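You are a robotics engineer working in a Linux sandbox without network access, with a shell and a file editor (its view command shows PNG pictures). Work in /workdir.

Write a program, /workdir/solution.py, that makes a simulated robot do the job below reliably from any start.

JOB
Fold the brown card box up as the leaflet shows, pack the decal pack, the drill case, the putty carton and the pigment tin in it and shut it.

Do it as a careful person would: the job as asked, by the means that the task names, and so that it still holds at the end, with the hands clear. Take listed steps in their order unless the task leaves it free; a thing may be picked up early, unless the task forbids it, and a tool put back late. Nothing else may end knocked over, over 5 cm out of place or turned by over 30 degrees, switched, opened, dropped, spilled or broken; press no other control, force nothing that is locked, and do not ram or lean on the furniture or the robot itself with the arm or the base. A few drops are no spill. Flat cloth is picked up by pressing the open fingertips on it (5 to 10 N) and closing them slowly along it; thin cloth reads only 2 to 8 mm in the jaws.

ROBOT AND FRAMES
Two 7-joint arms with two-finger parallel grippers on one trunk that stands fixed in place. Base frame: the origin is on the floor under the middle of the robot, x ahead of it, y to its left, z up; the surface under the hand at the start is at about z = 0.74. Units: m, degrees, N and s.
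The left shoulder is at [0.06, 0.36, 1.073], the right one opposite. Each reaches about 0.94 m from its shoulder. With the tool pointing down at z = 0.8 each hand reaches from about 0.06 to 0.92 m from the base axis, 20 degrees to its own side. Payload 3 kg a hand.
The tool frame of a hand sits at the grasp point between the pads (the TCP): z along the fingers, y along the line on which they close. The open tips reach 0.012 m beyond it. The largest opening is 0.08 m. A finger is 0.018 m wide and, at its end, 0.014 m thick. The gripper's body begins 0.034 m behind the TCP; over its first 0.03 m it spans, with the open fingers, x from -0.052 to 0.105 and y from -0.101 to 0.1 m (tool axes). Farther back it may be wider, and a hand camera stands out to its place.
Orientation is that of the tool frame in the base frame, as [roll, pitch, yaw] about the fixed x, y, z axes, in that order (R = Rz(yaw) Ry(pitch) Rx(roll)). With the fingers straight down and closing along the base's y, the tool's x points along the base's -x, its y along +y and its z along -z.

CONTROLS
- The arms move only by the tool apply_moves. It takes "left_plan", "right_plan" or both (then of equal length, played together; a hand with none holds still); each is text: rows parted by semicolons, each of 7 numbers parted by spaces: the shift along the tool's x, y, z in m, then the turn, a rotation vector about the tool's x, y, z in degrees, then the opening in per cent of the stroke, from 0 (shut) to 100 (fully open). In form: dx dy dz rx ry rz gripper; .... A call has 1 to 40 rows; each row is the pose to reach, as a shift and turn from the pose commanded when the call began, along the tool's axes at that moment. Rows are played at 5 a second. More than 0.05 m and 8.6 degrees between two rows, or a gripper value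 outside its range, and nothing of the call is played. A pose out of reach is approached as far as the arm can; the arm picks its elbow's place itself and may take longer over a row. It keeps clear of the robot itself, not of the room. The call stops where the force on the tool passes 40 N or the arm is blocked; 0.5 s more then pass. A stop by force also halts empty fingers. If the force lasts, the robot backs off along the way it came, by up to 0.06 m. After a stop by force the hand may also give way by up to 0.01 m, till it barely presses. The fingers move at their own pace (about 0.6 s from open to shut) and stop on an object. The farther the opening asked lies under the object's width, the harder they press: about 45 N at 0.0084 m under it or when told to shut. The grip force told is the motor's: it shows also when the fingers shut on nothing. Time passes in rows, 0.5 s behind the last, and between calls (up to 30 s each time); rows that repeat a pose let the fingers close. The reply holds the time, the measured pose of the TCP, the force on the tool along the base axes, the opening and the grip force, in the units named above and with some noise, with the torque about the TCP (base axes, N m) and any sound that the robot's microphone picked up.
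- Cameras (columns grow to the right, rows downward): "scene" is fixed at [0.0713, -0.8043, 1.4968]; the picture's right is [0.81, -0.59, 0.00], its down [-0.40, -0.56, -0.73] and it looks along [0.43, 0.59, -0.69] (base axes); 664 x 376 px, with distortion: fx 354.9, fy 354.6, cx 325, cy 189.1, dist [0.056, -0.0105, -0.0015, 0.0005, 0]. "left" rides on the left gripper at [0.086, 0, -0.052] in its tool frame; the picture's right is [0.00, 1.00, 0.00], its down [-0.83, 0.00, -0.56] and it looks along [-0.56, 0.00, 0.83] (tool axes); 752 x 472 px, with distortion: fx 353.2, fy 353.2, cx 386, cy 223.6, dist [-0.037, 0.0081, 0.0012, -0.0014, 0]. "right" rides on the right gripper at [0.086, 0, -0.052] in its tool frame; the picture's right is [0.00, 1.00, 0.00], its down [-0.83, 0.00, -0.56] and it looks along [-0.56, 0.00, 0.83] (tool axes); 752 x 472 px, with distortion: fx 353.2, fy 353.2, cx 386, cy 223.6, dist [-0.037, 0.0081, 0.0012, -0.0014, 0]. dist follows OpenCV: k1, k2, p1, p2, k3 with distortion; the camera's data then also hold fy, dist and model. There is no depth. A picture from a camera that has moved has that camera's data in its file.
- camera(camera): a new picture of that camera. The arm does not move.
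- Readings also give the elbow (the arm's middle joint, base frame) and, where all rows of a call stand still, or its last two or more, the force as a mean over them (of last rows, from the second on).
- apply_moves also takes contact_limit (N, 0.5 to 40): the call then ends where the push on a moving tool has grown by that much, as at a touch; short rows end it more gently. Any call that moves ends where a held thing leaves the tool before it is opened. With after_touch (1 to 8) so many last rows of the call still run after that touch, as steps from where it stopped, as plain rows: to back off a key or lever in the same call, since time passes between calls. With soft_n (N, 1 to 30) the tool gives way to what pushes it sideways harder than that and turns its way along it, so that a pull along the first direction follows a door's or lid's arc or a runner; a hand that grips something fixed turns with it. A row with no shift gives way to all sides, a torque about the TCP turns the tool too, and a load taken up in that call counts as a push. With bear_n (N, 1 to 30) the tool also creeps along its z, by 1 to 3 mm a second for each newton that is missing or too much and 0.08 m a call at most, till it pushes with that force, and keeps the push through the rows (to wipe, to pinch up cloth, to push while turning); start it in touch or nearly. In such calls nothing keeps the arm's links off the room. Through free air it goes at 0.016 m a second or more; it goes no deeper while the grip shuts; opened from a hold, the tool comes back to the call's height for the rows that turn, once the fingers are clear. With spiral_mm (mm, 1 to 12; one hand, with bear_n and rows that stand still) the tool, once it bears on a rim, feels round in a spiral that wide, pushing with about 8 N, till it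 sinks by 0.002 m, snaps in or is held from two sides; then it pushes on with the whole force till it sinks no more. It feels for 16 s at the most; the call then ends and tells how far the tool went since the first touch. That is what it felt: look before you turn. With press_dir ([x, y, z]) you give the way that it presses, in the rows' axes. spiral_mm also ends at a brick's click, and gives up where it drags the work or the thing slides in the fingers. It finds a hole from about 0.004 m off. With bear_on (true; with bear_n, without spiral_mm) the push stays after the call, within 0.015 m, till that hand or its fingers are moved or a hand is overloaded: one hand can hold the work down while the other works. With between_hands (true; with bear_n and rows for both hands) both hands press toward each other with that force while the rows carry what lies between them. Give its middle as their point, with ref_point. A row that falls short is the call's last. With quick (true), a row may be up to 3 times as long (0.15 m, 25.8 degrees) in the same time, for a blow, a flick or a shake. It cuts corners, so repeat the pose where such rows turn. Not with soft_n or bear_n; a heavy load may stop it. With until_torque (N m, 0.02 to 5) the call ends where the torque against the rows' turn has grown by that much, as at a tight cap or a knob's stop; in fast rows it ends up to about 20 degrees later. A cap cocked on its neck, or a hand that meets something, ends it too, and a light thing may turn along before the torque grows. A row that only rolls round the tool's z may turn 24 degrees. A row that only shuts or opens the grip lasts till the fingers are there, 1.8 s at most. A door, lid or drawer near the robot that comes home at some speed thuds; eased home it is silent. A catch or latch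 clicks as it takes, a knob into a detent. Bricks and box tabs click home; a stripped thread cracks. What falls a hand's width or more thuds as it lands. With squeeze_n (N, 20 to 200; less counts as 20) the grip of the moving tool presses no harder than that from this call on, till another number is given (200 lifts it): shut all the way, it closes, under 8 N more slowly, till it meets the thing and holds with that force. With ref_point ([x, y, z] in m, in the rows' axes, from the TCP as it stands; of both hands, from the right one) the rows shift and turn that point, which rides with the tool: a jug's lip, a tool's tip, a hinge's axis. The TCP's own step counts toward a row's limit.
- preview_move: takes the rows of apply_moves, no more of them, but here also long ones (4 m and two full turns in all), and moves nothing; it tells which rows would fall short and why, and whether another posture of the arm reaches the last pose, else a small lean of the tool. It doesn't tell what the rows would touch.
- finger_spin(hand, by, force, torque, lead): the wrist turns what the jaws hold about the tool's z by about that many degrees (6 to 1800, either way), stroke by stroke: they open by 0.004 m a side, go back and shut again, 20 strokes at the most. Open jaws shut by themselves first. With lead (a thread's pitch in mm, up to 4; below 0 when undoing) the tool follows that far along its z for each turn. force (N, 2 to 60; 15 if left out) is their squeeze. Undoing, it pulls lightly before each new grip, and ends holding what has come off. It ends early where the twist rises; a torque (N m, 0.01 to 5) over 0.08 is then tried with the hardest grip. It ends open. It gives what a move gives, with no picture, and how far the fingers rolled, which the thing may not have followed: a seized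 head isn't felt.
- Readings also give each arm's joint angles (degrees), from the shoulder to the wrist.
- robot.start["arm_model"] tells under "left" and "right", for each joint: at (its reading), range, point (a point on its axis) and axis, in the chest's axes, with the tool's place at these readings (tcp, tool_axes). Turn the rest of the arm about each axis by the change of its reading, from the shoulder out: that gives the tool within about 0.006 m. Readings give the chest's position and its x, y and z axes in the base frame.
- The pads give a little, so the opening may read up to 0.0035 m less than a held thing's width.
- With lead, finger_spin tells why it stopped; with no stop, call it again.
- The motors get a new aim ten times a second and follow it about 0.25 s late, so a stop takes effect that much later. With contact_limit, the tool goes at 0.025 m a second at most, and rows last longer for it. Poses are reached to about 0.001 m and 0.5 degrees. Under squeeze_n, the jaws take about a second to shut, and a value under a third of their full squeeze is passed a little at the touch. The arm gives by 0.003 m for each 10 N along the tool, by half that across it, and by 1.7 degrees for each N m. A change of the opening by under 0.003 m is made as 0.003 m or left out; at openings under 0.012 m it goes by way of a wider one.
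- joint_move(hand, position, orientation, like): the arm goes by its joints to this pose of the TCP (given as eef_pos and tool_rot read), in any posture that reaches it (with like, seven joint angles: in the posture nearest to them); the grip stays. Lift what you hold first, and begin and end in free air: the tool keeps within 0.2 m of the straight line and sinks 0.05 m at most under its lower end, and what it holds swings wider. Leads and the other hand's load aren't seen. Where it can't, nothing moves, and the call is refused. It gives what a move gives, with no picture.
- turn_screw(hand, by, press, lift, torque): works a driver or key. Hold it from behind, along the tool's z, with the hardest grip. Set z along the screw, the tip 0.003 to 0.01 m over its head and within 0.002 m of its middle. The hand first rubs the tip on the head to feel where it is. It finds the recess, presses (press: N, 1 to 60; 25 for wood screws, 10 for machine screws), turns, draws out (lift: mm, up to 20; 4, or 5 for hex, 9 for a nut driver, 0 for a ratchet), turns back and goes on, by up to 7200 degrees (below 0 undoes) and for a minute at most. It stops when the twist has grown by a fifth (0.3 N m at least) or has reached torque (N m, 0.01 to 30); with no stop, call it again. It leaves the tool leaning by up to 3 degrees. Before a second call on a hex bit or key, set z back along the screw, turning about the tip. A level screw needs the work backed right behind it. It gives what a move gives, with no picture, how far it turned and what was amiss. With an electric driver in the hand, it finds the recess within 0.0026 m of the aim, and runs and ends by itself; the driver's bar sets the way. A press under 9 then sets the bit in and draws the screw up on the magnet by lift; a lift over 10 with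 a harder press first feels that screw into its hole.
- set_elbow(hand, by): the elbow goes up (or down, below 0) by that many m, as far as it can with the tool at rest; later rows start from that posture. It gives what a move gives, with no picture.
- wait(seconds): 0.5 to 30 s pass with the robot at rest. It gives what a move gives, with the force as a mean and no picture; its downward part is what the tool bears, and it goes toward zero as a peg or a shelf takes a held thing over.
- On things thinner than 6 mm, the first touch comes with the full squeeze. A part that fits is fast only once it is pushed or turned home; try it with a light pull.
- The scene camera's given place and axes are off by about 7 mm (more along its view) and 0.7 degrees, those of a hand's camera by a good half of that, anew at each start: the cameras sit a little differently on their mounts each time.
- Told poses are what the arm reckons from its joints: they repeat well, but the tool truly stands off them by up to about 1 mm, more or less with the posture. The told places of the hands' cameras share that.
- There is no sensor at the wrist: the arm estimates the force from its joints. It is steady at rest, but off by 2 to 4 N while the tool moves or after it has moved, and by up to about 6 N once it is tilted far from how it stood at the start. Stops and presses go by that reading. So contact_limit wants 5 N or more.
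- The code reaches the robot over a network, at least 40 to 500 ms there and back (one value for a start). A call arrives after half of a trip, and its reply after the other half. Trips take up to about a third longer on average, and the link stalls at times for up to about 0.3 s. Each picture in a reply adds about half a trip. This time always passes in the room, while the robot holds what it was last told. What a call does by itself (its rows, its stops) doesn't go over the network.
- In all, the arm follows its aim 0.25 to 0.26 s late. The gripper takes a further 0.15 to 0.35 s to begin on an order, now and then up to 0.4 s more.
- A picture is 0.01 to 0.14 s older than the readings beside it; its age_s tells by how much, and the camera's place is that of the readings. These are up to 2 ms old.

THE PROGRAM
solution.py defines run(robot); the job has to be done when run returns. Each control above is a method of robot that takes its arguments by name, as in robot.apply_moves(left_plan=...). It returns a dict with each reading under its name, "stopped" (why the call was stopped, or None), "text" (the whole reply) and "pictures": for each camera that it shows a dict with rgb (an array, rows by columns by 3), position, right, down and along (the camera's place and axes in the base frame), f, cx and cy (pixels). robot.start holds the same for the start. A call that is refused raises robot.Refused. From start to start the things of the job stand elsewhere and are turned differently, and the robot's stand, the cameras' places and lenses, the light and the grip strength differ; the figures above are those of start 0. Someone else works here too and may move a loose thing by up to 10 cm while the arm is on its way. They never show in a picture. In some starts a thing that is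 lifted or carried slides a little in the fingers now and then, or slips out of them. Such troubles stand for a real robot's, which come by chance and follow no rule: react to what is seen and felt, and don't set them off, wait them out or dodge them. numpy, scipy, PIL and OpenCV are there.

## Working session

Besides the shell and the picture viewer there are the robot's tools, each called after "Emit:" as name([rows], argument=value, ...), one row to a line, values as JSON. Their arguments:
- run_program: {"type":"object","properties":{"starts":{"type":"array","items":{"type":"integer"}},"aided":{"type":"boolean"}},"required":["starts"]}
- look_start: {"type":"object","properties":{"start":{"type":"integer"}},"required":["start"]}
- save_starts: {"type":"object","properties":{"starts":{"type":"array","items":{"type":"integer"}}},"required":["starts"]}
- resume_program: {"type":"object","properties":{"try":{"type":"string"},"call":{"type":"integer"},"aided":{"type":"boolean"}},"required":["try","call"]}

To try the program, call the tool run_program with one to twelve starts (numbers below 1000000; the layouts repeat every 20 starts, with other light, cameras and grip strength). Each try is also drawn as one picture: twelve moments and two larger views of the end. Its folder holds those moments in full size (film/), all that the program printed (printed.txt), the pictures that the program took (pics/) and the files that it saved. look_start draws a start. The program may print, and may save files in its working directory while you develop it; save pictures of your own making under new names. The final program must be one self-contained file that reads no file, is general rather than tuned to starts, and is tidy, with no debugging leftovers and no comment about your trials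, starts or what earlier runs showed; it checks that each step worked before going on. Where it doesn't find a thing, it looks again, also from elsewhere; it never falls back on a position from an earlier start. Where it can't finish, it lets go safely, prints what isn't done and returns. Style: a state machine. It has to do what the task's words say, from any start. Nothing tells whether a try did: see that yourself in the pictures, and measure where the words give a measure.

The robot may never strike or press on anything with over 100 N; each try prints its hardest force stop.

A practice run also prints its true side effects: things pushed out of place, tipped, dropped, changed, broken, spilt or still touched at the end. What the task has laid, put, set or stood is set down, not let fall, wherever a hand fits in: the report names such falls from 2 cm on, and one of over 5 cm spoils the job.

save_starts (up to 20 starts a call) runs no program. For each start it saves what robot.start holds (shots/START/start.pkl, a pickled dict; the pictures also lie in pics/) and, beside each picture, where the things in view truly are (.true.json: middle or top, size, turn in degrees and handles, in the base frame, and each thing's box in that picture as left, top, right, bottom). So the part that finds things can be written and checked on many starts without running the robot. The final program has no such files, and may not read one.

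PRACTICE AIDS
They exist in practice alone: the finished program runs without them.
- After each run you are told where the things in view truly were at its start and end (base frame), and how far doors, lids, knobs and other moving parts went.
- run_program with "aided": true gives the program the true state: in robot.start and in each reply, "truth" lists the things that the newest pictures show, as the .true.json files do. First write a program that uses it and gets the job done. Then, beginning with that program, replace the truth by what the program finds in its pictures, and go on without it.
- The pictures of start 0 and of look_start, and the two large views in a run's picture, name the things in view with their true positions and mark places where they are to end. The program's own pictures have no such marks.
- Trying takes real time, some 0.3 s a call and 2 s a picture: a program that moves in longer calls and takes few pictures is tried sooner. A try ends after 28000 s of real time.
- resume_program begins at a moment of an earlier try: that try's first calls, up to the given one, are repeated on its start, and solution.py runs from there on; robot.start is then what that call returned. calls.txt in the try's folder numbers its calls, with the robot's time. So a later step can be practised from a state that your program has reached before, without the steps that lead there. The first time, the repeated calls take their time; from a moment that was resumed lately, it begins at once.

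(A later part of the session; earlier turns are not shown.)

```bash
cd /workdir && cat src/c_fold.py
```

```text
OUTWARD = {"left": -1, "right": 1}      # each hand's side of the box, along the box's y


def end_of(hand, yaw):
    """The end of the box that lies on this hand's side: -1 for the front, 1 for the lid."""
    return OUTWARD[hand] * (1 if cos(yaw) < 0 else -1)


class Folder:
    """The hand movements that fold the card. All places are in the frame of the box."""

    def __init__(self, arms):
        self.arms = arms
        self.move = arms.move
        self.box = None
        self.gripped = None     # where the left hand reckons the box to be while it grips the front wall

    # Holding and sliding the flat card

    def watch(self, hand, out, x=0, height=190, lean=-8):
        """The way from which a hand's camera looks at the box from that hand's end."""
        end = end_of(hand, self.box.yaw)
        return self.box.way((x, end * out, height), (0, end), (0, lean * end), gap=80, rest=1)

    def hold(self, hand, out, force=26):
        """Sets both open fingertips on the card and bears on it."""
        def at(height, push=0, **how):
            way = self.box.way((0, end * out, height), (0, end), (0, end * 15), (0, end * 9), gap=80, **how)
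            way.point += push * self.arms.giving(hand, way.point)
            return way

        end, push = end_of(hand, self.box.yaw), force - 3
        self.move(**{hand: [at(70), at(22), at(6, step=8)]})
        idle = self.arms.force(hand)[2]
        self.move(**{hand: [at(2, step=1.4), at(3, push, step=3.2)]})
        for _ in range(3):
            missing = force - (self.arms.force(hand)[2] - idle)
            if abs(missing) < 4:
                return
            push += np.clip(missing, -10, 8)
            self.move(**{hand: [at(3, push, step=1.5)]})
        raise Trouble("the %s hand does not bear on the card" % hand)

    def let_go(self, hand):
        """The ways that take a hand off the card and up."""
        rise = TABLE + 90 - self.arms.aim[hand][0][2]
        return [self.arms.shifted(hand, (0, 0, 18), step=9), self.arms.shifted(hand, (0, 0, rise))] if rise > 18 else []

    def slide(self, hand, side, path, camera):
        """Grips a side wall that stands and takes the card through these frames by it."""
        def at(frame, height, gap, **how):
            return frame.way((side * 92, 0, height), (0, camera), gap=gap, **how)

        self.move(**{hand: [at(self.box, 100, 50), at(self.box, 28, 50, step=25), at(self.box, 28, 0, rest=2)]}, squeeze_n=40)
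        self.note('handle')
        if not 1.0 < self.arms.gap(hand) < 6:
            raise Trouble("the side wall is not in the fingers")
        self.move(**{hand: [at(frame, 30, 0) for frame in [self.box] + path] + [at(path[-1], 28, 0, rest=1)]}, carrying=True)
        self.box = path[-1]
        self.note('slid')
        self.move(**{hand: [at(self.box, 28, 30, rest=1), at(self.box, 110, 30)]}, squeeze_n=200)

    # Getting a flat panel up by its edge

    def pad(self, crease, out, camera):
        """A function that gives the way with the outer pad's lower edge at (s, z) from a crease."""
        crease, out = np.array(crease, float), np.array(out, float)

        def at(s, z, lean=2.2, gap=80, **how):
            return self.box.way((*(crease + s * out), z), camera, lean * out, gap / 2 * out, gap=gap, **how)
        return at

    def pad_off(self, hand, at, s, z):
        """How far the outer pad's lower edge is outward of and above (s, z)."""
        (point, axes), way = self.arms.pose(hand), at(s, z)
        out = unit(at(s + 1, z).point - way.point)
        edge = np.array([0, np.sign(out @ axes[:, 1]), 0])
        off = point + axes @ (edge * self.arms.gap(hand) / 2 + (0, 0, 12)) - way.point - way.axes @ (edge * 40 + (0, 0, 12))
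        return off @ out, off[2]

    def feel_table(self, hand, at, s):
        """Touches the table with the outer pad. Gives the height to ask for that has the pad just clear of it."""
        self.move(**{hand: [at(s, 90), at(s, 16), at(s, 4, 3, step=6)]})
        lag = self.pad_off(hand, at, s, 4)[1]
        self.move(**{hand: [at(s, -2.8 - lag, 3, step=1.8)]})
        table = max(self.pad_off(hand, at, s, 0)[1], -0.8)
        self.note('lag %.1f table %.1f' % (lag, table))
        if table > 2.6:
            raise Trouble("the pad came down on something")
        self.move(**{hand: [at(s, table + 0.6 - lag)]})
        return table + 0.6 - lag

    def raise_side(self, hand, side):
        """Gives a flat side wall a first bend. Gives the height to ask for that has the pad just clear of the table.

        The pad lifts an ear by its corner, which takes little force; the raised ear is then a lever for the wall.
        """
        def corner(angle):
            return self.pad((side * 133.5, end * (68.3 + 59.2 * cos(angle))), (side * cos(58), end * sin(58)),
                            (-side * sin(58), end * cos(58)))

        end = end_of(hand, self.box.yaw)
        clear = self.feel_table(hand, corner(0), 8)
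        self.move(**{hand: [corner(0)(-4.5, clear, step=3.2)]
                     + [corner(a)(-4.5, clear + 59 * sin(a) + a / 12) for a in (2, 5, 9, 14, 20, 27)]
                     + [corner(a)(-4.5, 59 * sin(a) - (a - 34) / 3) for a in (36, 46, 54)] + [corner(60)(-4.5, 43, rest=3)]})
        self.note('ear up')
        at = self.pad((side * 91.5, end * 108), (side, 0), (0, end))
        self.move(**{hand: [corner(0)(8, 46), at(62, 46), at(62, 19, step=14, rest=1)]})
        self.note('beside')
        self.move(**{hand: [at(51 * cos(a) - 19 * sin(a) - 3, 1 + 51 * sin(a) + 18 * cos(a), step=7)
                            for a in (0, 5, 10, 16, 22, 28, 34, 40, 46)] + [at(19, 49, rest=2)]})
        self.note('wall up')
        self.move(**{hand: [at(45, 42), at(63, 34)]})
        return clear

    @staticmethod
    def swing(at, angle):
        """The way of a pad that has pushed a side wall up to this angle."""
        lean = np.interp(angle, (10, 23, 60, 125), (2.2, 5, 5, 14))
        if angle <= 90:
            return at(53 * cos(angle) + 1.5 * sin(angle) - np.interp(angle, (25, 60), (5, 3)), min(53 * sin(angle) - 7, 40.5), lean)
        return at(39 * cos(angle) - 1.5 * sin(angle), 1.5 + 39 * sin(angle) + 2.5 * cos(angle), lean)

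    # The leaflet's steps 2 to 5: the tray

    def side_wall(self, hand, side, angle):
        """Folds a side wall that stands at this angle far over, so that it springs back to upright."""
        end = end_of(hand, self.box.yaw)
        at = self.pad((side * 91.5, end * 25), (side, 0), (0, end))
        if angle < 25:
            low = self.raise_side(hand, side) + 2
            ways = [at(63, 25), at(61, low, step=12), at(50, low, step=6)] + [self.swing(at, a) for a in (16, 23)]
        else:
            ways = [at(62, 90), at(62, 17, step=20)]
        self.move(**{hand: ways + [self.swing(at, a) for a in (32, 41, 50, 60, 70, 80, 90, 102, 114, 125)]})
        idle = self.arms.force(hand)
        for s, z in ((-29, 29), (-33, 24), (-36, 19.5), (-38, 15)):
            self.move(**{hand: [at(s, z, 14, step=3)]})
            self.note('over')
            if np.linalg.norm(self.arms.force(hand) - idle) > 20:
                break
        self.arms.wait(4)
        self.note('held')
        self.move(**{hand: [at(-30, 30, 14), at(-12, 42, 12), at(16, 42, 6), at(16, 80)]})

    def ear(self, hand, side):
        """Sweeps an ear round with the inner finger and pinches it toward its side wall."""
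        end = OUTWARD[hand]

        def at(x, y, z, gap, **how):
            return self.box.way((side * x, end * y, z), (0, end), gap=gap, **how)

        def on_ear(angle, z, off=1.5, **how):
            out = np.array([side * cos(np.clip(angle + 8, 33, 90)), end * sin(np.clip(angle + 8, 33, 90))])
            corner = (side * (91.5 - 46 * sin(angle) + off * cos(angle)), end * (68.3 + 46 * cos(angle) + off * sin(angle)), z)
            return self.box.way(corner, out, out * np.interp(angle, (50, 90), (5, 0)),
                                14 * side * end * np.array([-out[1], out[0]]) - 9 * out, gap=0, **how)

        ways = [on_ear(0, 80, 30), on_ear(0, 15, 28), on_ear(0, 15, step=9)]
        ways += [on_ear(angle, np.interp(angle, (50, 90), (15, 20))) for angle in np.linspace(8.2, 90, 11)]
        ways += [at(78, 82, 20, 0), at(84, 82, 20, 48, rest=3), at(84, 70, 20, 48, step=6), at(78, 68, 20, 40, rest=1),
                 at(78, 50, 20, 40, step=9), at(78, 42, 20, 40, step=8), at(82, 40, 20, 15), at(87, 40, 20, 15)]
        self.move(**{hand: ways})
        self.arms.wait(3)
        self.note('pinched')
        self.move(**{hand: [at(85, 40, 20, 34), at(79, 40, 20, 34, rest=1), at(79, 40, 80, 34, step=20)]})

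    def front(self, s, z, gap, lean=0, off=0, box=None, **how):
        """The left hand's way with a spot of its fingertips s outside the front crease; lean and off count outward."""
        return (box or self.box).way((0, -71.5 - s, z), (1, 0), (0, -lean), (0, -off), gap=gap, **how)

    def front_wall(self):
        """Lifts the inner wall, grips it, swings the front wall up by it and rolls it over once."""
        at, way = self.pad((0, -71.5), (0, -1), (1, 0)), self.front
        clear = self.feel_table("left", at, 119)
        self.move(left=[at(103, clear, step=2.8)] + [at(s, clear + z) for s, z in ((102.5, 2.5), (101.7, 8), (100, 16), (97, 25), (92.5, 35))])
        self.note('lifted')
        self.move(left=[at(115, 34, step=15), at(115, 5, step=15), at(114, clear + 0.5, step=2.5), at(103, clear + 0.5, step=6)]
                  + [at(*p) for p in ((101.5, 8), (99, 18), (95, 29), (88.5, 41), (80, 53), (68, 62), (56, 64))]
                  + [at(57, 45, step=10), at(61, 21, step=10)]
                  + [way(63, 20, gap, 0, gap / 2) for gap in (64, 48, 32, 16)] + [way(55.5, 19, 0, rest=3)])
        self.note('gripped')
        if not 1.0 < self.arms.gap("left") < 6:
            raise Trouble("the inner wall is not in the fingers")
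        arc = [way(56.5 * cos(a + 6) - 10.5 * sin(a / 2), 1.5 + 56.5 * sin(a + 6) + 10.5 * cos(a / 2), 0, -a / 2)
               for a in (8, 18, 30, 42, 54, 64)]
        self.move(left=arc)
        self.move(left=[Way(arc[-1].point, arc[-1].axes, 50, rest=2), way(10, 72, 50, 0, 25)]
                  + [way(s, z, 50, 0, 25, step=step) for s, z, step in
                     ((-5, 76, 10), (-19, 73, 10), (-26, 65, 8), (-28, 55, 8), (-27, 48, 8))])
        self.arms.wait(2.5)
        self.note('rolled')
        self.move(left=[way(s, z, 50, 0, 25, step=15) for s, z in ((-25, 70), (-10, 95), (40, 115))])

    def inner_wall(self):
        """Rolls the inner wall down inside, pinches it to the front wall and presses its tabs home."""
        way = self.front
        self.move(left=[way(72, 115, 46), way(72, 84, 46)]
                  + [way(s, z, 46, step=14) for s, z in ((38, 85), (13, 79), (-4, 68))]
                  + [way(-11, 56, 46, step=8), way(-16, 44, 52, step=7), way(-16, 32, 54, step=7),
                     way(-14, 22, 50, step=5), way(-10, 14, 42, step=5, rest=2)])
        self.note('down')
        self.move(left=[way(-10, 14, 0), way(-6, 14, 0, step=2), way(-3.6, 14, 0, rest=3)], squeeze_n=200)
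        self.note('shut')
        clicks = self.arms.heard.count("click")
        self.move(left=[way(-3.6, 14, 0, rest=4), way(-3.6, 10, 0, step=1)], squeeze_n=20)
        clicks += self.arms.heard.count("click")
        for height in (7, 5.5, 4, 2.5):
            self.note('more')
            if clicks >= 2 or self.arms.force("left")[2] > 31:
                break
            self.move(left=[way(-3.6, height, 0, step=1)])
            clicks += self.arms.heard.count("click")
        self.move(left=[way(-3.6, 12, 0, step=3), way(-3.6, 12, 30, rest=3), way(-3.6, 90, 30)], squeeze_n=200)
        return clicks

    # Steps 6 and 7: the lid

    def tray(self, pitch=0, **how):
        """The left hand's way that holds the front wall, the tray tipped forward on its front edge."""
        return self.front(1.5 - 5.1 * cos(pitch) + 36 * sin(pitch), 5.1 * sin(pitch) + 36 * cos(pitch), 0, pitch,
                          box=self.gripped, **how)

    def shift_tray(self, place, watching):
        """Slides the tray to a new place, while the right hand goes along to where it watches from."""
        self.box = self.gripped = place
        self.move(left=[self.tray(step=14)], right=[watching("right")])

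    def grip_tray(self):
        self.gripped = self.box
        self.move(left=[self.front(-3.6, 90, 36), self.front(-3.6, 36, 36, step=20), self.tray(rest=1)], squeeze_n=60)
        self.note('tray')
        if not 6 < self.arms.gap("left") < 13:
            raise Trouble("the front wall is not in the fingers")

    def lid_panel(self, crease, out, camera, flat):
        """Folds a wing or the flap: the outer finger gets under it, then the inner one holds the lid down.

        flat: it is pressed flat and so stays upright; else it keeps the spring that holds the lid shut.
        """
        crease, out = np.array(crease, float), np.array(out, float)

        def at(gap, lean, z=-3 if flat else 4.5, **how):
            return self.box.way((*(crease - 60 * out), z), camera, -lean * out, -(gap / 2 + 14) * out, gap=gap, **how)

        def hook(s, z, lean=20, **how):
            return self.box.way((*(crease + s * out), z), camera, lean * out, 40 * out, gap=80, **how)

        def top(s, z, lean, **how):
            return self.box.way((*(crease + s * out), z), camera, -lean * out, 13 * out, gap=26, **how)

        self.move(left=[self.tray(8, step=2)], right=[hook(50, 100), hook(50, 25), hook(50, 7, step=7), hook(29, 7, step=8)])
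        self.move(left=[self.tray(0, step=1.2)], right=[hook(31, 5.5, 14), hook(33, 4, 7), hook(34, 3, 1), at(80, 1, step=3)])
        over = [at(gap, np.interp(gap, (26, 34, 42, 50, 60, 72), (22, 23, 20, 14, 7, 2))) for gap in np.linspace(76.4, 26, 15)]
        if flat:
            self.move(right=over + [top(-22, 15, 14), top(-24, 12, 7), top(-28, 1, 2, step=3)])
            self.arms.wait(3)
            self.note('held')
            self.move(right=[top(-26, 20, 2, step=7), top(-20, 70, 0, step=14)])
        else:
            self.move(right=over[:9] + [at(44, 18.5, rest=2)])
            self.note('held')
            self.move(right=[at(54, 11), at(66, 5), at(78, 2, rest=1), at(78, 0, 70, step=16)])

    def wing(self, side):
        self.lid_panel((side * 87, 215), (side, 0), (0, 1), flat=True)

    def flap(self):
        self.lid_panel((0, 257), (0, 1), (1, 0), flat=False)

    def behind(self, y, z, lean=45, **how):
        """The right hand's way that leans out behind the lid, the lower edge of its fingertips at (y, z)."""
        return self.box.way((0, y, z), (0, 1), (0, lean), (0, -9), gap=30, **how)

    @staticmethod
    def lid_spot(wall, lid, reach, off):
        """The spot reach along the lid and off its middle plane, for the angles of the back wall and the lid."""
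        whole = wall + lid
        return (0, 71.5 + 53.5 * cos(wall) + reach * cos(whole) + off * sin(whole),
                1.5 + 53.5 * sin(wall) + reach * sin(whole) - off * cos(whole))

    def back_wall(self):
        """Tips the tray, gets under the lid and pushes the back wall upright."""
        def on_lid(wall, lid, reach):
            spot = self.lid_spot(wall, lid, reach, 1.5 + 9 * abs(sin(wall + lid + 45)))
            return self.box.way(spot, (0, 1), (0, 45), gap=30, step=20)

        self.move(right=[self.behind(300, 120, 20), self.behind(300, 70)])
        self.move(left=[self.tray(20, step=2.5)])
        self.move(right=[self.behind(208, 70, step=25)])
        self.move(left=[self.tray(0, step=2.5)])
        self.move(right=[on_lid(*pose) for pose in ((31, 19, 100), (42, 28, 100), (52, 36, 100), (60, 30, 65),
                                                    (70, 24, 35), (80, 20, 15), (91, 18, 8))])
        self.arms.wait(3)
        self.note('held')
        self.move(right=[self.behind(y, z, step=20) for y, z in ((110, 62), (150, 65), (230, 90))] + [self.behind(310, 120)])

    def free_tray(self):
        self.move(left=[self.arms.shifted("left", (0, 0, 0), gap=36, rest=2), self.arms.shifted("left", (0, 0, 75))], squeeze_n=200)

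    # Step 8: shutting

    def astride(self, wall, lid, reach, lean=45, **how):
        """The right hand's way with its front finger on the lid's outer face and its rear finger behind the back wall."""
        spot = self.lid_spot(wall, lid, reach, 1.5 + 7 * abs(sin(wall + lid + lean)))
        return self.box.way(spot, (1, 0), (0, lean), (0, -47), gap=80, **how)

    def ahead(self, y, z, off=0, **how):
        """The left hand's way that leans out over the front wall, its fingertips at (y, z)."""
        return self.box.way((0, y, z), (0, -1), (0, -38), (0, off), gap=50, **how)

    def on_flap(self, lid, flap, **how):
        _, y, z = self.lid_spot(90, lid, 132, 0)
        whole = 90 + lid + flap
        return self.ahead(y + 23 * cos(whole) + 1.5 * sin(whole), z + 23 * sin(whole) - 1.5 * cos(whole), 9, **how)

    def shut(self):
        """The right hand brings the lid over and backs the box; the left one steadies it, then tucks the flap in."""
        ahead, astride = self.ahead, self.astride
        self.move(left=[ahead(-80, 110), ahead(-72, 72), ahead(-72, 59, step=5), ahead(-71, 49, step=2)],
                  right=[astride(34, 0, 210), astride(34, 0, 122), astride(38, 0, 122)])
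        self.note('steady')
        self.move(right=[astride(*pose, step=20) for pose in ((45, 2, 118), (60, 6, 108), (75, 10, 96), (84, 20, 85),
                                                              (86, 35, 76), (87, 45, 72))])
        self.note('132')
        self.move(left=[ahead(-73, 59, step=4), ahead(-115, 62, step=16), ahead(-130, 150, step=30)])
        self.move(right=[astride(90, 60, 70, step=10)])
        self.note('150')
        self.move(left=[ahead(-76, 145), self.on_flap(60, 55, step=8)] + [self.on_flap(60, a) for a in (66, 77, 88, 98, 106, 112)])
        self.note('bent')
        self.move(left=[self.on_flap(lid, flap) for lid, flap in ((63, 112), (66, 112), (69, 112), (71, 110), (73, 110))],
                  right=[astride(90, *pose) for pose in ((63, 70.5, 43), (66, 71, 41), (69, 72, 38), (71, 72.5, 36), (73, 73, 35))])
        self.note('lowered')
        self.move(left=[ahead(-73, 68, step=3), ahead(-97, 72, step=10), ahead(-120, 110)])
        self.move(right=[astride(90, *pose, step=4) for pose in ((80, 78, 27), (92.5, 82, 16))])
        self.arms.wait(2)
        self.note('shut')
        self.move(right=[self.arms.shifted("right", (0, 3, 10), step=3), self.arms.shifted("right", (0, 10, 90), step=25)])

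    def note(self, tag):
        self.arms.robot.show(tag, self.arms, self.box)
```

```bash
cd /workdir && cat src/d_plan.py src/f_job.py
```

```text
BASE = Frame(0, 0, 0)
MIDDLE = np.array([0, 58, 0])
LID = [(x * side, y) for side in (-1, 1) for x, y in ((92, -72), (92, 0), (92, 72), (132, 185), (132, 236), (70, 302))] + [
    (0, y) for y in range(-72, 303, 62)]
STRIP = LID + [(x * side, y) for side in (-1, 1) for x, y in ((45, -185), (86, -182), (50, -130), (105, -128))]
BLANK = STRIP + [(x * side, y) for side in (-1, 1) for x, y in ((135, -127), (144, -108), (144, -55), (144, 0), (144, 55), (144, 108))]
STEPS = [("side wall", 1), ("side wall", -1), ("back ear", -1), ("back ear", 1), ("front ear", 1), ("front ear", -1),
         ("front wall", 0), ("inner wall", 0), ("wing", 1), ("wing", -1), ("flap", 0), ("back wall", 0)]


def needs(step, side):
    """The spots of the box's frame that have to be free for a step, and those over which each wrist comes."""
    tray = LID + [(x, -170) for x in (-90, 0, 90)]
    if step == "side wall":
        return BLANK + [(side * 192, 10), (side * 192, 120), (side * 160, 185), (0, -240)], {"right": [(side * 122, 25), (side * 122, 108)], "left": [(0, -207)]}
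    if step == "back ear":
        return STRIP + [(side * 205, 100), (side * 205, 160), (0, -240)], {"right": [(side * 145, 115)], "left": [(0, -207)]}
    if step == "front ear":
        return STRIP + [(side * 205, -100), (side * 205, -160)], {"right": [(0, 260)], "left": [(side * 145, -115)]}
    if step in ("front wall", "inner wall"):
        return STRIP + [(0, -210)], {"right": [(0, 260)], "left": [(0, 32)]}
    if step == "wing":
        return tray + [(side * 200, 195), (side * 200, 235)], {"right": [(side * 170, 215), (0, 215)], "left": [(0, -60)]}
    return tray + [(0, 380)], {"right": [(0, 215), (0, 400)], "left": [(-50, 0), (0, -220)]}


def spread(x, y, yaw, spots):
    """Where spots of the box come to lie for many places of it at once."""
    x, y, yaw = (np.asarray(value, float)[..., None] for value in (x, y, yaw))
    along, across = np.array(spots, float).T
    return np.stack([x + cos(yaw) * along - sin(yaw) * across, y + sin(yaw) * along + cos(yaw) * across], -1)


def strain(hand, spots):
    """By how much spots are too near to a shoulder or too far from it."""
    reach = np.linalg.norm(spots - SHOULDERS[hand], axis=-1)
    return np.maximum(np.maximum(310 - reach, reach - 765), 0)


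def work_place(table, box, steps):
    """A place for the box that suits the first of these steps and, less so, the next; None where it lies well enough."""
    def cost(step, *place):
        room, wrists = needs(*step)
        tight = np.maximum(18 - table.clearance(spread(*place, room)).min(-1), 0)
        over = np.maximum(12 - table.inside(spread(*place, [(92, -72), (92, 72), (55, -150), (55, 170)])).min(-1), 0)
        reach = sum(strain(hand, spread(*place, wrists[hand])).max(-1) for hand in HANDS)
        return (tight ** 2 + over ** 2) / 10 + (reach / 6) ** 2 + (wrap(place[2] - 183) / 13) ** 4

    x, y, yaw = places = np.meshgrid(np.arange(340, 700, 5), np.arange(-380, 40, 10), np.arange(162, 205, 3))
    first = cost(steps[0], *places)
    if cost(steps[0], box.x, box.y, box.yaw) < first.min() + 4:
        return None
    costs = 3 * first + sum(np.minimum(cost(step, *places), 6) for step in steps[1:5] if step in STEPS)
    costs += (np.hypot(x - box.x, y - box.y) / 120) ** 2 + (np.hypot(x - 530, y + 130) / 120) ** 2 + ((yaw - 182) / 12) ** 2
    return Frame(*(values.flat[costs.argmin()] for values in places))


def first_wall(table, box):
    """The side wall that is easiest to fold where the blank lies, and the hand for it."""
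    def cost(hand, side):
        place, end = (box.x, box.y, box.yaw), end_of(hand, box.yaw)
        room = table.clearance(spread(*place, [(side * 192, 10 * end), (side * 192, 120 * end), (side * 160, 185 * end)]))
        wrists = {hand: [(side * 122, 108 * end), (side * 122, 25 * end), (side * 65, 25 * end)], OTHER[hand]: [(0, -207 * end)]}
        reach = sum(strain(each, spread(*place, wrists[each])).max() for each in HANDS)
        return max(18 - room.min(), 0) + reach / 2 + 3 * (hand == "left") + 2 * (side * cos(box.yaw) > 0)

    return min(product(HANDS, (1, -1)), key=lambda choice: cost(*choice))


def slide_plan(table, box, place, sides):
    """How to take the card to a new place by a side wall: the hand, the wall, the frames to pass and the camera's side.

    The frames lie on a bow that keeps the card off the things around.
    """
    first, last, best = box.to_base(MIDDLE)[:2], place.to_base(MIDDLE)[:2], (np.inf,)
    swing = wrap(place.yaw - box.yaw)
    outline = [(x, y) for x, y in BLANK if not (y < 130 and abs(x) > 110 and np.sign(x) in sides)]
    for swing in [swing] + [swing - 360 * np.sign(swing)] * int(abs(swing) > 150):
        for bow in product(range(-120, 121, 20), repeat=2):
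            length = np.linalg.norm(last - first) + 3 * np.linalg.norm(bow) + 3.3 * abs(swing)
            steps = np.linspace(0, 1, int(length / 22) + 3)
            yaws = box.yaw + swing * steps
            middles = first + np.outer(steps, last - first) + np.outer(4 * steps * (1 - steps), bow)
            poses = *(middles - spread(0, 0, yaws, [MIDDLE[:2]])[:, 0]).T, yaws
            tight = np.maximum(15 - table.clearance(spread(*poses, outline)).min(1), 0)
            over = np.maximum(60 - table.inside(middles), 0)
            for hand, side in product(HANDS, sides):
                reach = strain(hand, spread(*poses, [(side * 92, 0)])[:, 0])
                cost = np.sum(tight ** 2 + over ** 2 + (reach / 2) ** 2) + length + 100 * (hand == "left") - side
                camera = np.sign(sin(box.yaw + swing / 2)) if abs(swing) > 90 else end_of(hand, box.yaw)
                if cost < best[0]:
                    best = cost, hand, side, [Frame(*pose) for pose in zip(*poses)][1:], camera
    return best[1:]


# The things to pack: length, width and height, and their place and turn in the box.
ITEMS = {"decal pack": ((66, 40, 16), (-40, -11, 0)), "drill case": ((58, 36, 17), (42, -13, 0)),
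         "pigment tin": ((39, 39, 18), (39, 36, 90)), "putty carton": ((82, 26, 18), (-26, 42, 0))}
LID_STEPS = ("wing", "flap", "back wall")
SURVEYS = [((555, 170), (555, -230)), ((480, 60), (480, -400)), ((640, 260), (640, -140))]


class Job:
    """The state machine: each state is a method that gives the name of the next state."""

    def __init__(self, robot):
        self.robot = robot
        self.arms = Arms(robot)
        self.hands = Folder(self.arms)
        self.fixes = {hand: np.zeros(6) for hand in HANDS}
        self.todo = STEPS + [(name, 0) for name in ITEMS] + [("lid", 0)]
        self.done, self.tries, self.tried = [], Counter(), False
        self.table, self.groups, self.views = None, [], []
        self.opener, self.holder, self.angle, self.clicks = "right", None, 0, 0
        self.items = {}

    def run(self):
        state, troubles = "survey", 0
        while state != "end":
            try:
                state = getattr(self, state)()
            except (Trouble, self.robot.Refused) as trouble:
                print("%s: %s" % (state, trouble))
                troubles += 1
                state = "end" if state == "leave" else "back_off" if troubles < 14 else "leave"
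        if self.todo:
            print("Not done: " + ", ".join(dict.fromkeys(name for name, _ in self.todo)))
        else:
            print("The box is folded, packed and shut.")

    @property
    def box(self):
        return self.hands.box

    @property
    def worker(self):
        """The hand that does the step at hand."""
        if not self.done:
            return self.opener
        return "right" if self.todo[0][0] in ("side wall", "back ear") + LID_STEPS else "left"

    def move(self, hand, ways, **options):
        self.arms.move(**{hand: ways}, **options)

    def look(self, *hands):
        for hand in hands:
            if self.arms.tip(hand)[2] > TABLE + 155:
                self.arms.untwist(hand)
        self.arms.settle(*hands)
        self.views = [View(self.robot.camera(camera=hand)["pictures"][hand], hand, self.arms.pose(hand),
                           self.arms.gap(hand), self.fixes) for hand in hands]
        return self.views

    def watching(self, hand):
        """The way from which a hand looks at the step at hand."""
        name, side = self.todo[0]
        if ("back wall", 0) in self.done or name == "back wall" and self.tried:
            return self.hands.watch(hand, 60) if hand == "left" else self.hands.astride(34, 0, 240)
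        if name in LID_STEPS:
            return self.hands.watch(hand, 250, height=160) if hand == "right" else self.hands.watch(hand, 70)
        return self.hands.watch(hand, 70, 40 * side) if hand == self.worker else self.hands.watch(hand, 190, height=170, lean=8)

    def stand_back(self):
        """Takes both hands off the box and up to where they see it."""
        self.arms.move(**{hand: self.hands.let_go(hand) + [self.watching(hand)] for hand in HANDS}, roughly=True)
        self.holder = None

    def overview(self, spots):
        ways = {hand: [self.arms.shifted(hand, (0, 0, max(0, TABLE + 350 - self.arms.aim[hand][0][2]))),
                       BASE.way((*spot, 460), (-1, 0), (34, 0), gap=80, rest=1)] for hand, spot in zip(HANDS, spots)}
        self.arms.move(**ways, roughly=True)
        return self.look(*HANDS)

    # The states

    def survey(self):
        """Finds the flat blank and maps the table."""
        seen = [View(self.robot.start["pictures"][hand], hand, self.arms.pose(hand), 80, self.fixes)
                for hand in HANDS if hand in self.robot.start["pictures"] and not self.views]
        for spots in SURVEYS:
            seen += self.overview(spots)
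            if self.find_blank():
                self.table = self.map_table(seen)
                self.choose_opener()
                return "find_box"
        raise Trouble("the flat box is not to be seen")

    def choose_opener(self):
        self.opener, side = first_wall(self.table, self.box)
        self.todo[:2] = ("side wall", side), ("side wall", -side)

    def find_box(self):
        """Looks at the box with both hands clear of it, and from farther up where it is not as expected."""
        self.stand_back()
        if self.locate(self.look(*HANDS)):
            return "check"
        for spots in SURVEYS:
            if self.search(self.overview(spots)):
                self.tries["search"] += 1
                if not self.done and not self.tried:
                    self.choose_opener()
                return "find_box" if self.tries["search"] < 8 else "leave"
        raise Trouble("the box is not to be seen")

    def check(self):
        """Sees whether the step that was tried has worked, and goes on to the next one or tries again."""
        if self.tried and self.made(self.todo[0]):
            self.done.append(self.todo.pop(0))
            self.angle = 0
        self.tried = False
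        if not self.todo:
            return "leave"
        self.tries[self.todo[0]] += 1
        name = self.todo[0][0]
        if self.tries[self.todo[0]] > 6:
            return "leave"
        return "pick" if name in ITEMS else "shut" if name == "lid" else "grip" if name in LID_STEPS else "place"

    def place(self):
        """Slides the card to where the hands have room for the step."""
        walls = [side for name, side in self.done if name == "side wall"]
        place = walls and self.tries[self.todo[0]] < 4 and work_place(self.table, self.box, self.todo)
        if not place:
            return "hold"
        hand, side, path, camera = slide_plan(self.table, self.box, place, walls)
        other = OTHER[hand]
        self.stand_back()
        self.move(other, [BASE.way((480, -100 - 330 * OUTWARD[other], 230), (0, -OUTWARD[other]), gap=80)])
        self.hands.slide(hand, side, path, camera)
        return "find_box"

    def hold(self):
        """Has the idle hand hold the card down, and looks where it then lies."""
        worker, holder = self.worker, OTHER[self.worker]
        if self.holder == worker:
            self.stand_back()
            if not self.locate(self.look(*HANDS)):
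                return "find_box"
        if self.holder != holder:
            self.hands.hold(holder, 205 if holder == "right" and self.done else 150)
            self.holder = holder
            self.move(worker, [self.watching(worker)], roughly=True)
            if not self.locate(self.look(worker)):
                return "find_box"
        return "fold"

    def grip(self):
        """Takes the tray by its front wall and brings it to where the lid can be worked."""
        place = work_place(self.table, self.box, self.todo)
        if self.holder != "left" or place:
            if self.holder != "left":
                self.hands.grip_tray()
                self.holder = "left"
            self.move("right", self.hands.let_go("right") + [self.watching("right")], roughly=True)
            if place:
                self.hands.shift_tray(place, self.watching)
            if not self.locate(self.look("right")):
                raise Trouble("the lid is not where the grip should have it")
        return "fold"

    def fold(self):
        """Folds one panel, then looks at it."""
        (name, side), worker, hands = self.todo[0], self.worker, self.hands
        self.tried = True
        if name == "side wall":
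            hands.side_wall(worker, side, self.angle)
        elif name.endswith("ear"):
            hands.ear(worker, side)
        elif name == "front wall":
            hands.front_wall()
        elif name == "inner wall":
            self.clicks = hands.inner_wall()
        elif name == "wing":
            hands.wing(side)
        elif name == "flap":
            hands.flap()
        else:
            hands.back_wall()
            hands.free_tray()
            return "find_box"
        self.move(worker, [self.watching(worker)], roughly=True)
        return "check" if self.locate(self.look(worker)) else "find_box"

    def seek(self, name):
        """Finds a thing and brings the left hand over it. Gives its frame and the height of its top."""
        width = ITEMS[name][0][1]
        for spots in [None] + SURVEYS:
            if spots:
                self.sight(name, self.overview(spots))
            for _ in range(3):
                if name not in self.items:
                    break
                before = self.items.pop(name)[0]
                self.move("left", [self.arms.shifted("left", (0, 0, 20)), before.way((0, 0, 140), (1, 0), gap=width + 12, rest=1)])
                if self.sight(name, self.look("left")) and np.linalg.norm(self.items[name][0].origin - before.origin) < 25:
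                    return self.items[name]
        raise Trouble("the %s is not to be seen" % name)

    def pick(self):
        """Grips a thing and lifts it."""
        name = self.todo[0][0]
        item, top = self.seek(name)
        self.move("left", [item.way((0, 0, top + 15), (1, 0)), item.way((0, 0, top - 8), (1, 0), step=8),
                           item.way((0, 0, top - 8), (1, 0), gap=0)], squeeze_n=30)
        self.hands.note('grip ' + name)
        if abs(self.arms.gap("left") - ITEMS[name][0][1] + 1) > 4:
            raise Trouble("the %s is not in the fingers" % name)
        self.move("left", [item.way((0, 0, 100), (1, 0), step=25)], carrying=True)
        return "put"

    def put(self):
        """Carries the thing over the box, looks where that is, and sets the thing down in it."""
        def at(z, **how):
            return self.box.way((x, y, z), (cos(turned), -sin(turned)), **how)

        name = self.todo[0][0]
        (_, width, height), (x, y, turned) = ITEMS[name]
        self.move("left", [at(130, step=35, rest=1)], carrying=True)
        if not self.locate(self.look("left")):
            raise Trouble("the box has been moved")
        self.tried = True
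        self.move("left", [at(75, step=30), at(height + 7, step=20), at(height - 5, step=4)], carrying=True)
        self.hands.note('set')
        self.move("left", [at(height - 5, gap=width + 7, rest=1), at(140, step=30, rest=1)], squeeze_n=200)
        return "check" if self.locate(self.look("left")) else "find_box"

    def shut(self):
        self.move("left", [self.watching("left")], roughly=True)
        if not self.locate(self.look("left")):
            return "find_box"
        self.tried = True
        self.hands.shut()
        return "find_box"

    def clear_hands(self):
        """Opens the fingers a little and draws each hand back and up, the one that holds the box last."""
        for hand in sorted(HANDS, key=lambda each: each == self.holder) * 2:
            self.arms.settle(hand)
            point, axes = self.arms.aim[hand]
            if point[2] < TABLE + 120:
                toward = (self.arms.tip(OTHER[hand]) - point) * (1, 1, 0)
                back = np.array([0, 0, 1]) if axes[:, 2] @ toward < 0 else -axes[:, 2]
                self.move(hand, [Way(point, axes, min(80, self.arms.gap(hand) + 14), rest=2), Way(point + 20 * back, axes, step=7),
                                 Way(point + 80 * back, axes, step=20)], roughly=True, squeeze_n=200)
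        self.holder = None

    def back_off(self):
        self.clear_hands()
        return "find_box" if self.table else "survey"

    def leave(self):
        self.clear_hands()
        return "end"
```

```bash
cd /workdir && cat src/dev.py e25.py lg.sh mk.sh off.py sheet.py
```

```text
import pickle
np.set_printoptions(precision=1, suppress=True, linewidth=200)
SHORT = {'right side': 'S+', 'left side': 'S-', 'right back ear': 'eb+', 'left back ear': 'eb-', 'right front ear': 'ef+',
         'left front ear': 'ef-', 'front wall': 'F', 'wall top': 'T', 'inner wall': 'I', 'back wall': 'B', 'lid': 'L',
         'right lid wing': 'w+', 'left lid wing': 'w-', 'lid flap': 'fl'}


class Spy:
    """Wraps the robot: logs replies, keeps the truth and the pictures."""

    def __init__(s, robot):
        s.robot, s.start, s.Refused, s.T, s.seen, s.pics, s.n = robot, robot.start, robot.Refused, {}, [], [], 0
        s.state, s.log, s.tag = {}, [], ''
        s.note(robot.start)
        for h in HANDS:
            if h in robot.start.get('pictures', {}): s.keep(robot.start, h)

    def note(s, r):
        s.seen = []
        for t in r.get('truth') or []:
            n = t['name'].replace('brown card box ', ''); s.T[n] = t; s.seen.append(n)
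        if 'left_eef_pos' in r: s.state = {k: v for k, v in r.items() if k not in ('pictures', 'text', 'truth')}

    def keep(s, r, cam):
        p = dict(r['pictures'][cam]); p.update(cam=cam, state=s.state, truth=r.get('truth'), tag='%d %s' % (s.n, s.tag), **{k: s.__dict__.get(k) for k in ('done', 'box', 'tried', 'fixes')}); p['all'] = dict(s.T)
        s.pics.append(p)

    def say(s, *a): s.log.append(' '.join(map(str, a)))

    def __getattr__(s, name):
        def call(**a):
            r = getattr(s.robot, name)(**a); s.n += 1; s.note(r)
            if name == 'camera': s.keep(r, a['camera'])
            else:
                extra = [l[:130] for l in r['text'].split('\n') if l and not l.startswith(('time_s', 'left_', 'right_', 'chest', 'left joints', 'right joints'))
                         and 'changed by as much' not in l and 'stops so far' not in l]
                if extra: s.say('   >>', s.n, extra)
            return r
        return call

    def save(s):
        pickle.dump(s.pics, open('views.pkl', 'wb')); open('log.txt', 'w').write('\n'.join(s.log) + '\n')

    def frame(s):
        t = s.T['brown card box']; f = Frame(1000 * t['centre'][0], 1000 * t['centre'][1], t['yaw'])
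        P = np.array([f.from_base(1000 * np.array(s.T[n]['centre'])) for n in ('brown card box', 'lid', 'lid flap', 'back wall', 'front wall', 'wall top', 'inner wall') if n in s.seen] or [(0, 0, 0)])
        if np.ptp(P[:, 1]) < 90: return f
        k, c = np.polyfit(P[:, 1], P[:, 0], 1)
        return Frame(*f.to_base((c, 0, 0))[:2], f.yaw - np.clip(np.degrees(k), -.5, .5))

    def show(s, tag, arms, box, hands=HANDS):
        o = '#%d %.0fs %s' % (s.n, arms.reading['time_s'], tag)
        last = s.__dict__.setdefault('last', {})
        for h in hands:
            now = np.r_[arms.tip(h), arms.gap(h), arms.force(h) / 2]
            if h not in last or np.abs(now - last[h]).max() > 1.6:
                last[h] = now
                o += ' %s%s g%.0f F%s' % (h[0], box.from_base(arms.tip(h)).round(0).astype(int), arms.gap(h), (box.axes.T @ arms.force(h)).round(0).astype(int))
        for n in SHORT:
            if n in s.seen and abs(s.T[n]['now'] - last.get(n, 0)) > 1.9:
                last[n] = s.T[n]['now']; o += ' %s=%.0f' % (SHORT[n], last[n])
        if 'brown card box' in s.seen:
            b = s.T['brown card box']; t = s.frame(); now = np.r_[box.from_base(t.origin)[:2], wrap(t.yaw - box.yaw)]
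            if np.abs(now - last.get('box', 99)).max() > 1.1 or b['tilt'] > 2:
                last['box'] = now; o += ' | box %s %s' % (now, b['tilt'] or '')
        s.say(o.replace('   ', ' ').replace('  ', ' ').replace('[ ', '['))


LR = {1: 'right ', -1: 'left '}


def hinge_name(step):
    name, side = step
    return {'side wall': LR.get(side, '') + 'side', 'wing': LR.get(side, '') + 'lid wing', 'flap': 'lid flap'}.get(name, LR.get(side, '') + name)


class Dev(Job):
    """The job with a log; the truth stands in for what the pictures cannot tell yet."""

    def __init__(s, robot):
        s.spy = Spy(robot); Job.__init__(s, s.spy)
        for name in ('survey', 'find_box', 'place', 'hold', 'grip', 'fold', 'pick', 'put', 'shut', 'back_off', 'leave'):
            def wrapped(name=name):
                s.spy.tag = '%s %s' % (name, s.todo[:1]); s.spy.done = list(s.done)
                if s.todo and s.todo[0][0] == STOP: return 'end'
                if name in ('fold', 'pick', 'shut', 'back_off', 'leave'): s.spy.say('==', s.spy.tag)
                try: return getattr(Job, name)(s)
                except Trouble as e: s.spy.say('!!', e); s.box and s.hands.note('trouble'); raise
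            setattr(s, name, wrapped)

    def look(s, *hands):
        s.spy.box, s.spy.tried, s.spy.fixes = s.box and (s.box.x, s.box.y, s.box.yaw), s.tried, dict(s.fixes)
        before = [list(s.arms.reading[h + '_joint angles']) for h in hands]; views = Job.look(s, *hands)
        for h, q in zip(hands, before):
            if abs(q[2] - s.arms.reading[h + '_joint angles'][2]) > 3: s.spy.say('untwist', h, np.int32(q), np.int32(s.arms.reading[h + '_joint angles']))
        return views

    def blank(s, box, views, reaches=(16, 8, 4)):
        for reach in reaches:
            group = box, [(view, crease_marks(view, box, reach)) for view in views]
            frames, miss = fit(s.groups + [group], HANDS); box = frames[-1]
        s.groups.append((box, group[1]))
        return box

    def find_blank(s):
        if MOCK: s.hands.box = s.spy.frame(); return True
        box, score = find_blank(s.views[1:])
        s.hands.box = s.blank(box, s.views); s.hands.note('blank %.2f' % score)
        return score > .7

    def map_table(s, seen): return MOCK or Table(seen, s.box)

    def locate(s, views):
        if MOCK: s.hands.note(s.spy.tag); return True
        if not s.done and not s.tried and len(s.groups) < 3: s.hands.box = s.blank(s.box, views); s.hands.note('seen'); return True
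        s.hands.note(s.spy.tag.split()[0])
        if 'brown card box' not in s.spy.seen: s.spy.say('no box in truth'); return True
        s.hands.box = s.spy.frame(); s.spy.last['box'] = np.zeros(3); return True

    def search(s, views): return s.locate(views)

    def made(s, step):
        if MOCK: return True
        if step[0] in ITEMS:
            t = s.spy.T[step[0]]; p = s.box.from_base(1000 * np.array(t['centre']))
            s.spy.say(step[0], p, wrap(t['yaw'] - s.box.yaw, 180), t['tilt'])
            return abs(p[0]) < 80 and abs(p[1]) < 60 and p[2] < 20
        s.angle = s.spy.T[hinge_name(step)]['now']
        return s.angle > {'side wall': 79, 'front wall': 20, 'inner wall': 80, 'back wall': 25, 'flap': 30, 'lid': 85}.get(step[0], 72)

    def sight(s, name, views):
        for each in ITEMS:
            if each in s.spy.seen or MOCK:
                t = s.spy.T[each]; size = ITEMS[each][0]
                s.items[each] = Frame(1000 * t['centre'][0], 1000 * t['centre'][1], 45 + (t['yaw'] - 45) % 180 if size[0] > size[1] else 135), 1000 * t['foot_top_z'][1] - TABLE
        return name in s.items


MOCK, STOP = 0, ''


def run(robot):
    d = Dev(robot)
    try: d.run()
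    finally: d.spy.save()
#!/bin/sh
# lg.sh RUN START [tail]
grep -v ^fit runs/$1_start$2/log.txt | sed 's/ (the readings are from.*//; s/the force on the tool passed its limit at//' | cut -c1-200 | tail -${3:-200}
#!/bin/sh
cat src/[a-f]_*.py src/dev.py $1 > solution.py
import pickle,glob,time,sys
for f in sorted(glob.glob('src/[ab]_*.py')): exec(open(f).read())
np.set_printoptions(precision=1,suppress=True,linewidth=200)
def load(run):
    v=pickle.load(open(run+'/views.pkl','rb')); fixes={h:np.zeros(6) for h in HANDS}; out=[]
    for p in v:
        if p['cam']=='scene': continue
        st=p['state']; h=p['cam']
        pose=(1000*np.array(st[h+'_eef_pos']),Rotation.from_euler('xyz',st[h+'_tool_rot'],degrees=True).as_matrix())
        w=View(p,h,pose,1000*st[h+'_finger_gap'],fixes); w.truth={t['name'].replace('brown card box ',''):t for t in p['truth'] or []}; w.tag=p.get('tag'); out.append(w)
    return out
def true_frame(w):
    t=w.truth['brown card box']; return Frame(1000*t['centre'][0],1000*t['centre'][1],t['yaw'])
def diff(a,b): return np.r_[b.from_base(a.origin)[:2],wrap(a.yaw-b.yaw)]
def start_views(s,fixes):
    d=pickle.load(open(f'shots/{s}/start.pkl','rb'))
    return [View(d['pictures'][h],h,(1000*np.array(d[h+'_eef_pos']),Rotation.from_euler('xyz',d[h+'_tool_rot'],degrees=True).as_matrix()),80,fixes) for h in HANDS]
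import sys,glob,pickle,cv2,numpy as np
d=sorted(glob.glob('runs/%03d_*'%int(sys.argv[1])))[0]
v=pickle.load(open(d+'/views.pkl','rb'))
idx=[int(a) for a in sys.argv[2].split(',')] if len(sys.argv)>2 and sys.argv[2]!='a' else list(range(len(v)))
sc=float(sys.argv[3]) if len(sys.argv)>3 else 0.66
n=max(1,int(1510//(752*sc))); ims=[]
for i in idx:
    im=cv2.resize(v[i]['rgb'][...,::-1],(int(752*sc),int(472*sc)),interpolation=cv2.INTER_AREA if sc<1 else cv2.INTER_CUBIC)
    cv2.putText(im,'%d %s %s'%(i%len(v),v[i]['cam'],v[i].get('tag','')),(4,16),0,.5,(0,255,255),1); ims.append(im)
n=min(n,len(ims))
while len(ims)%n: ims.append(ims[0]*0)
cv2.imwrite('v/a.png',np.vstack([np.hstack(ims[i:i+n]) for i in range(0,len(ims),n)]))
```

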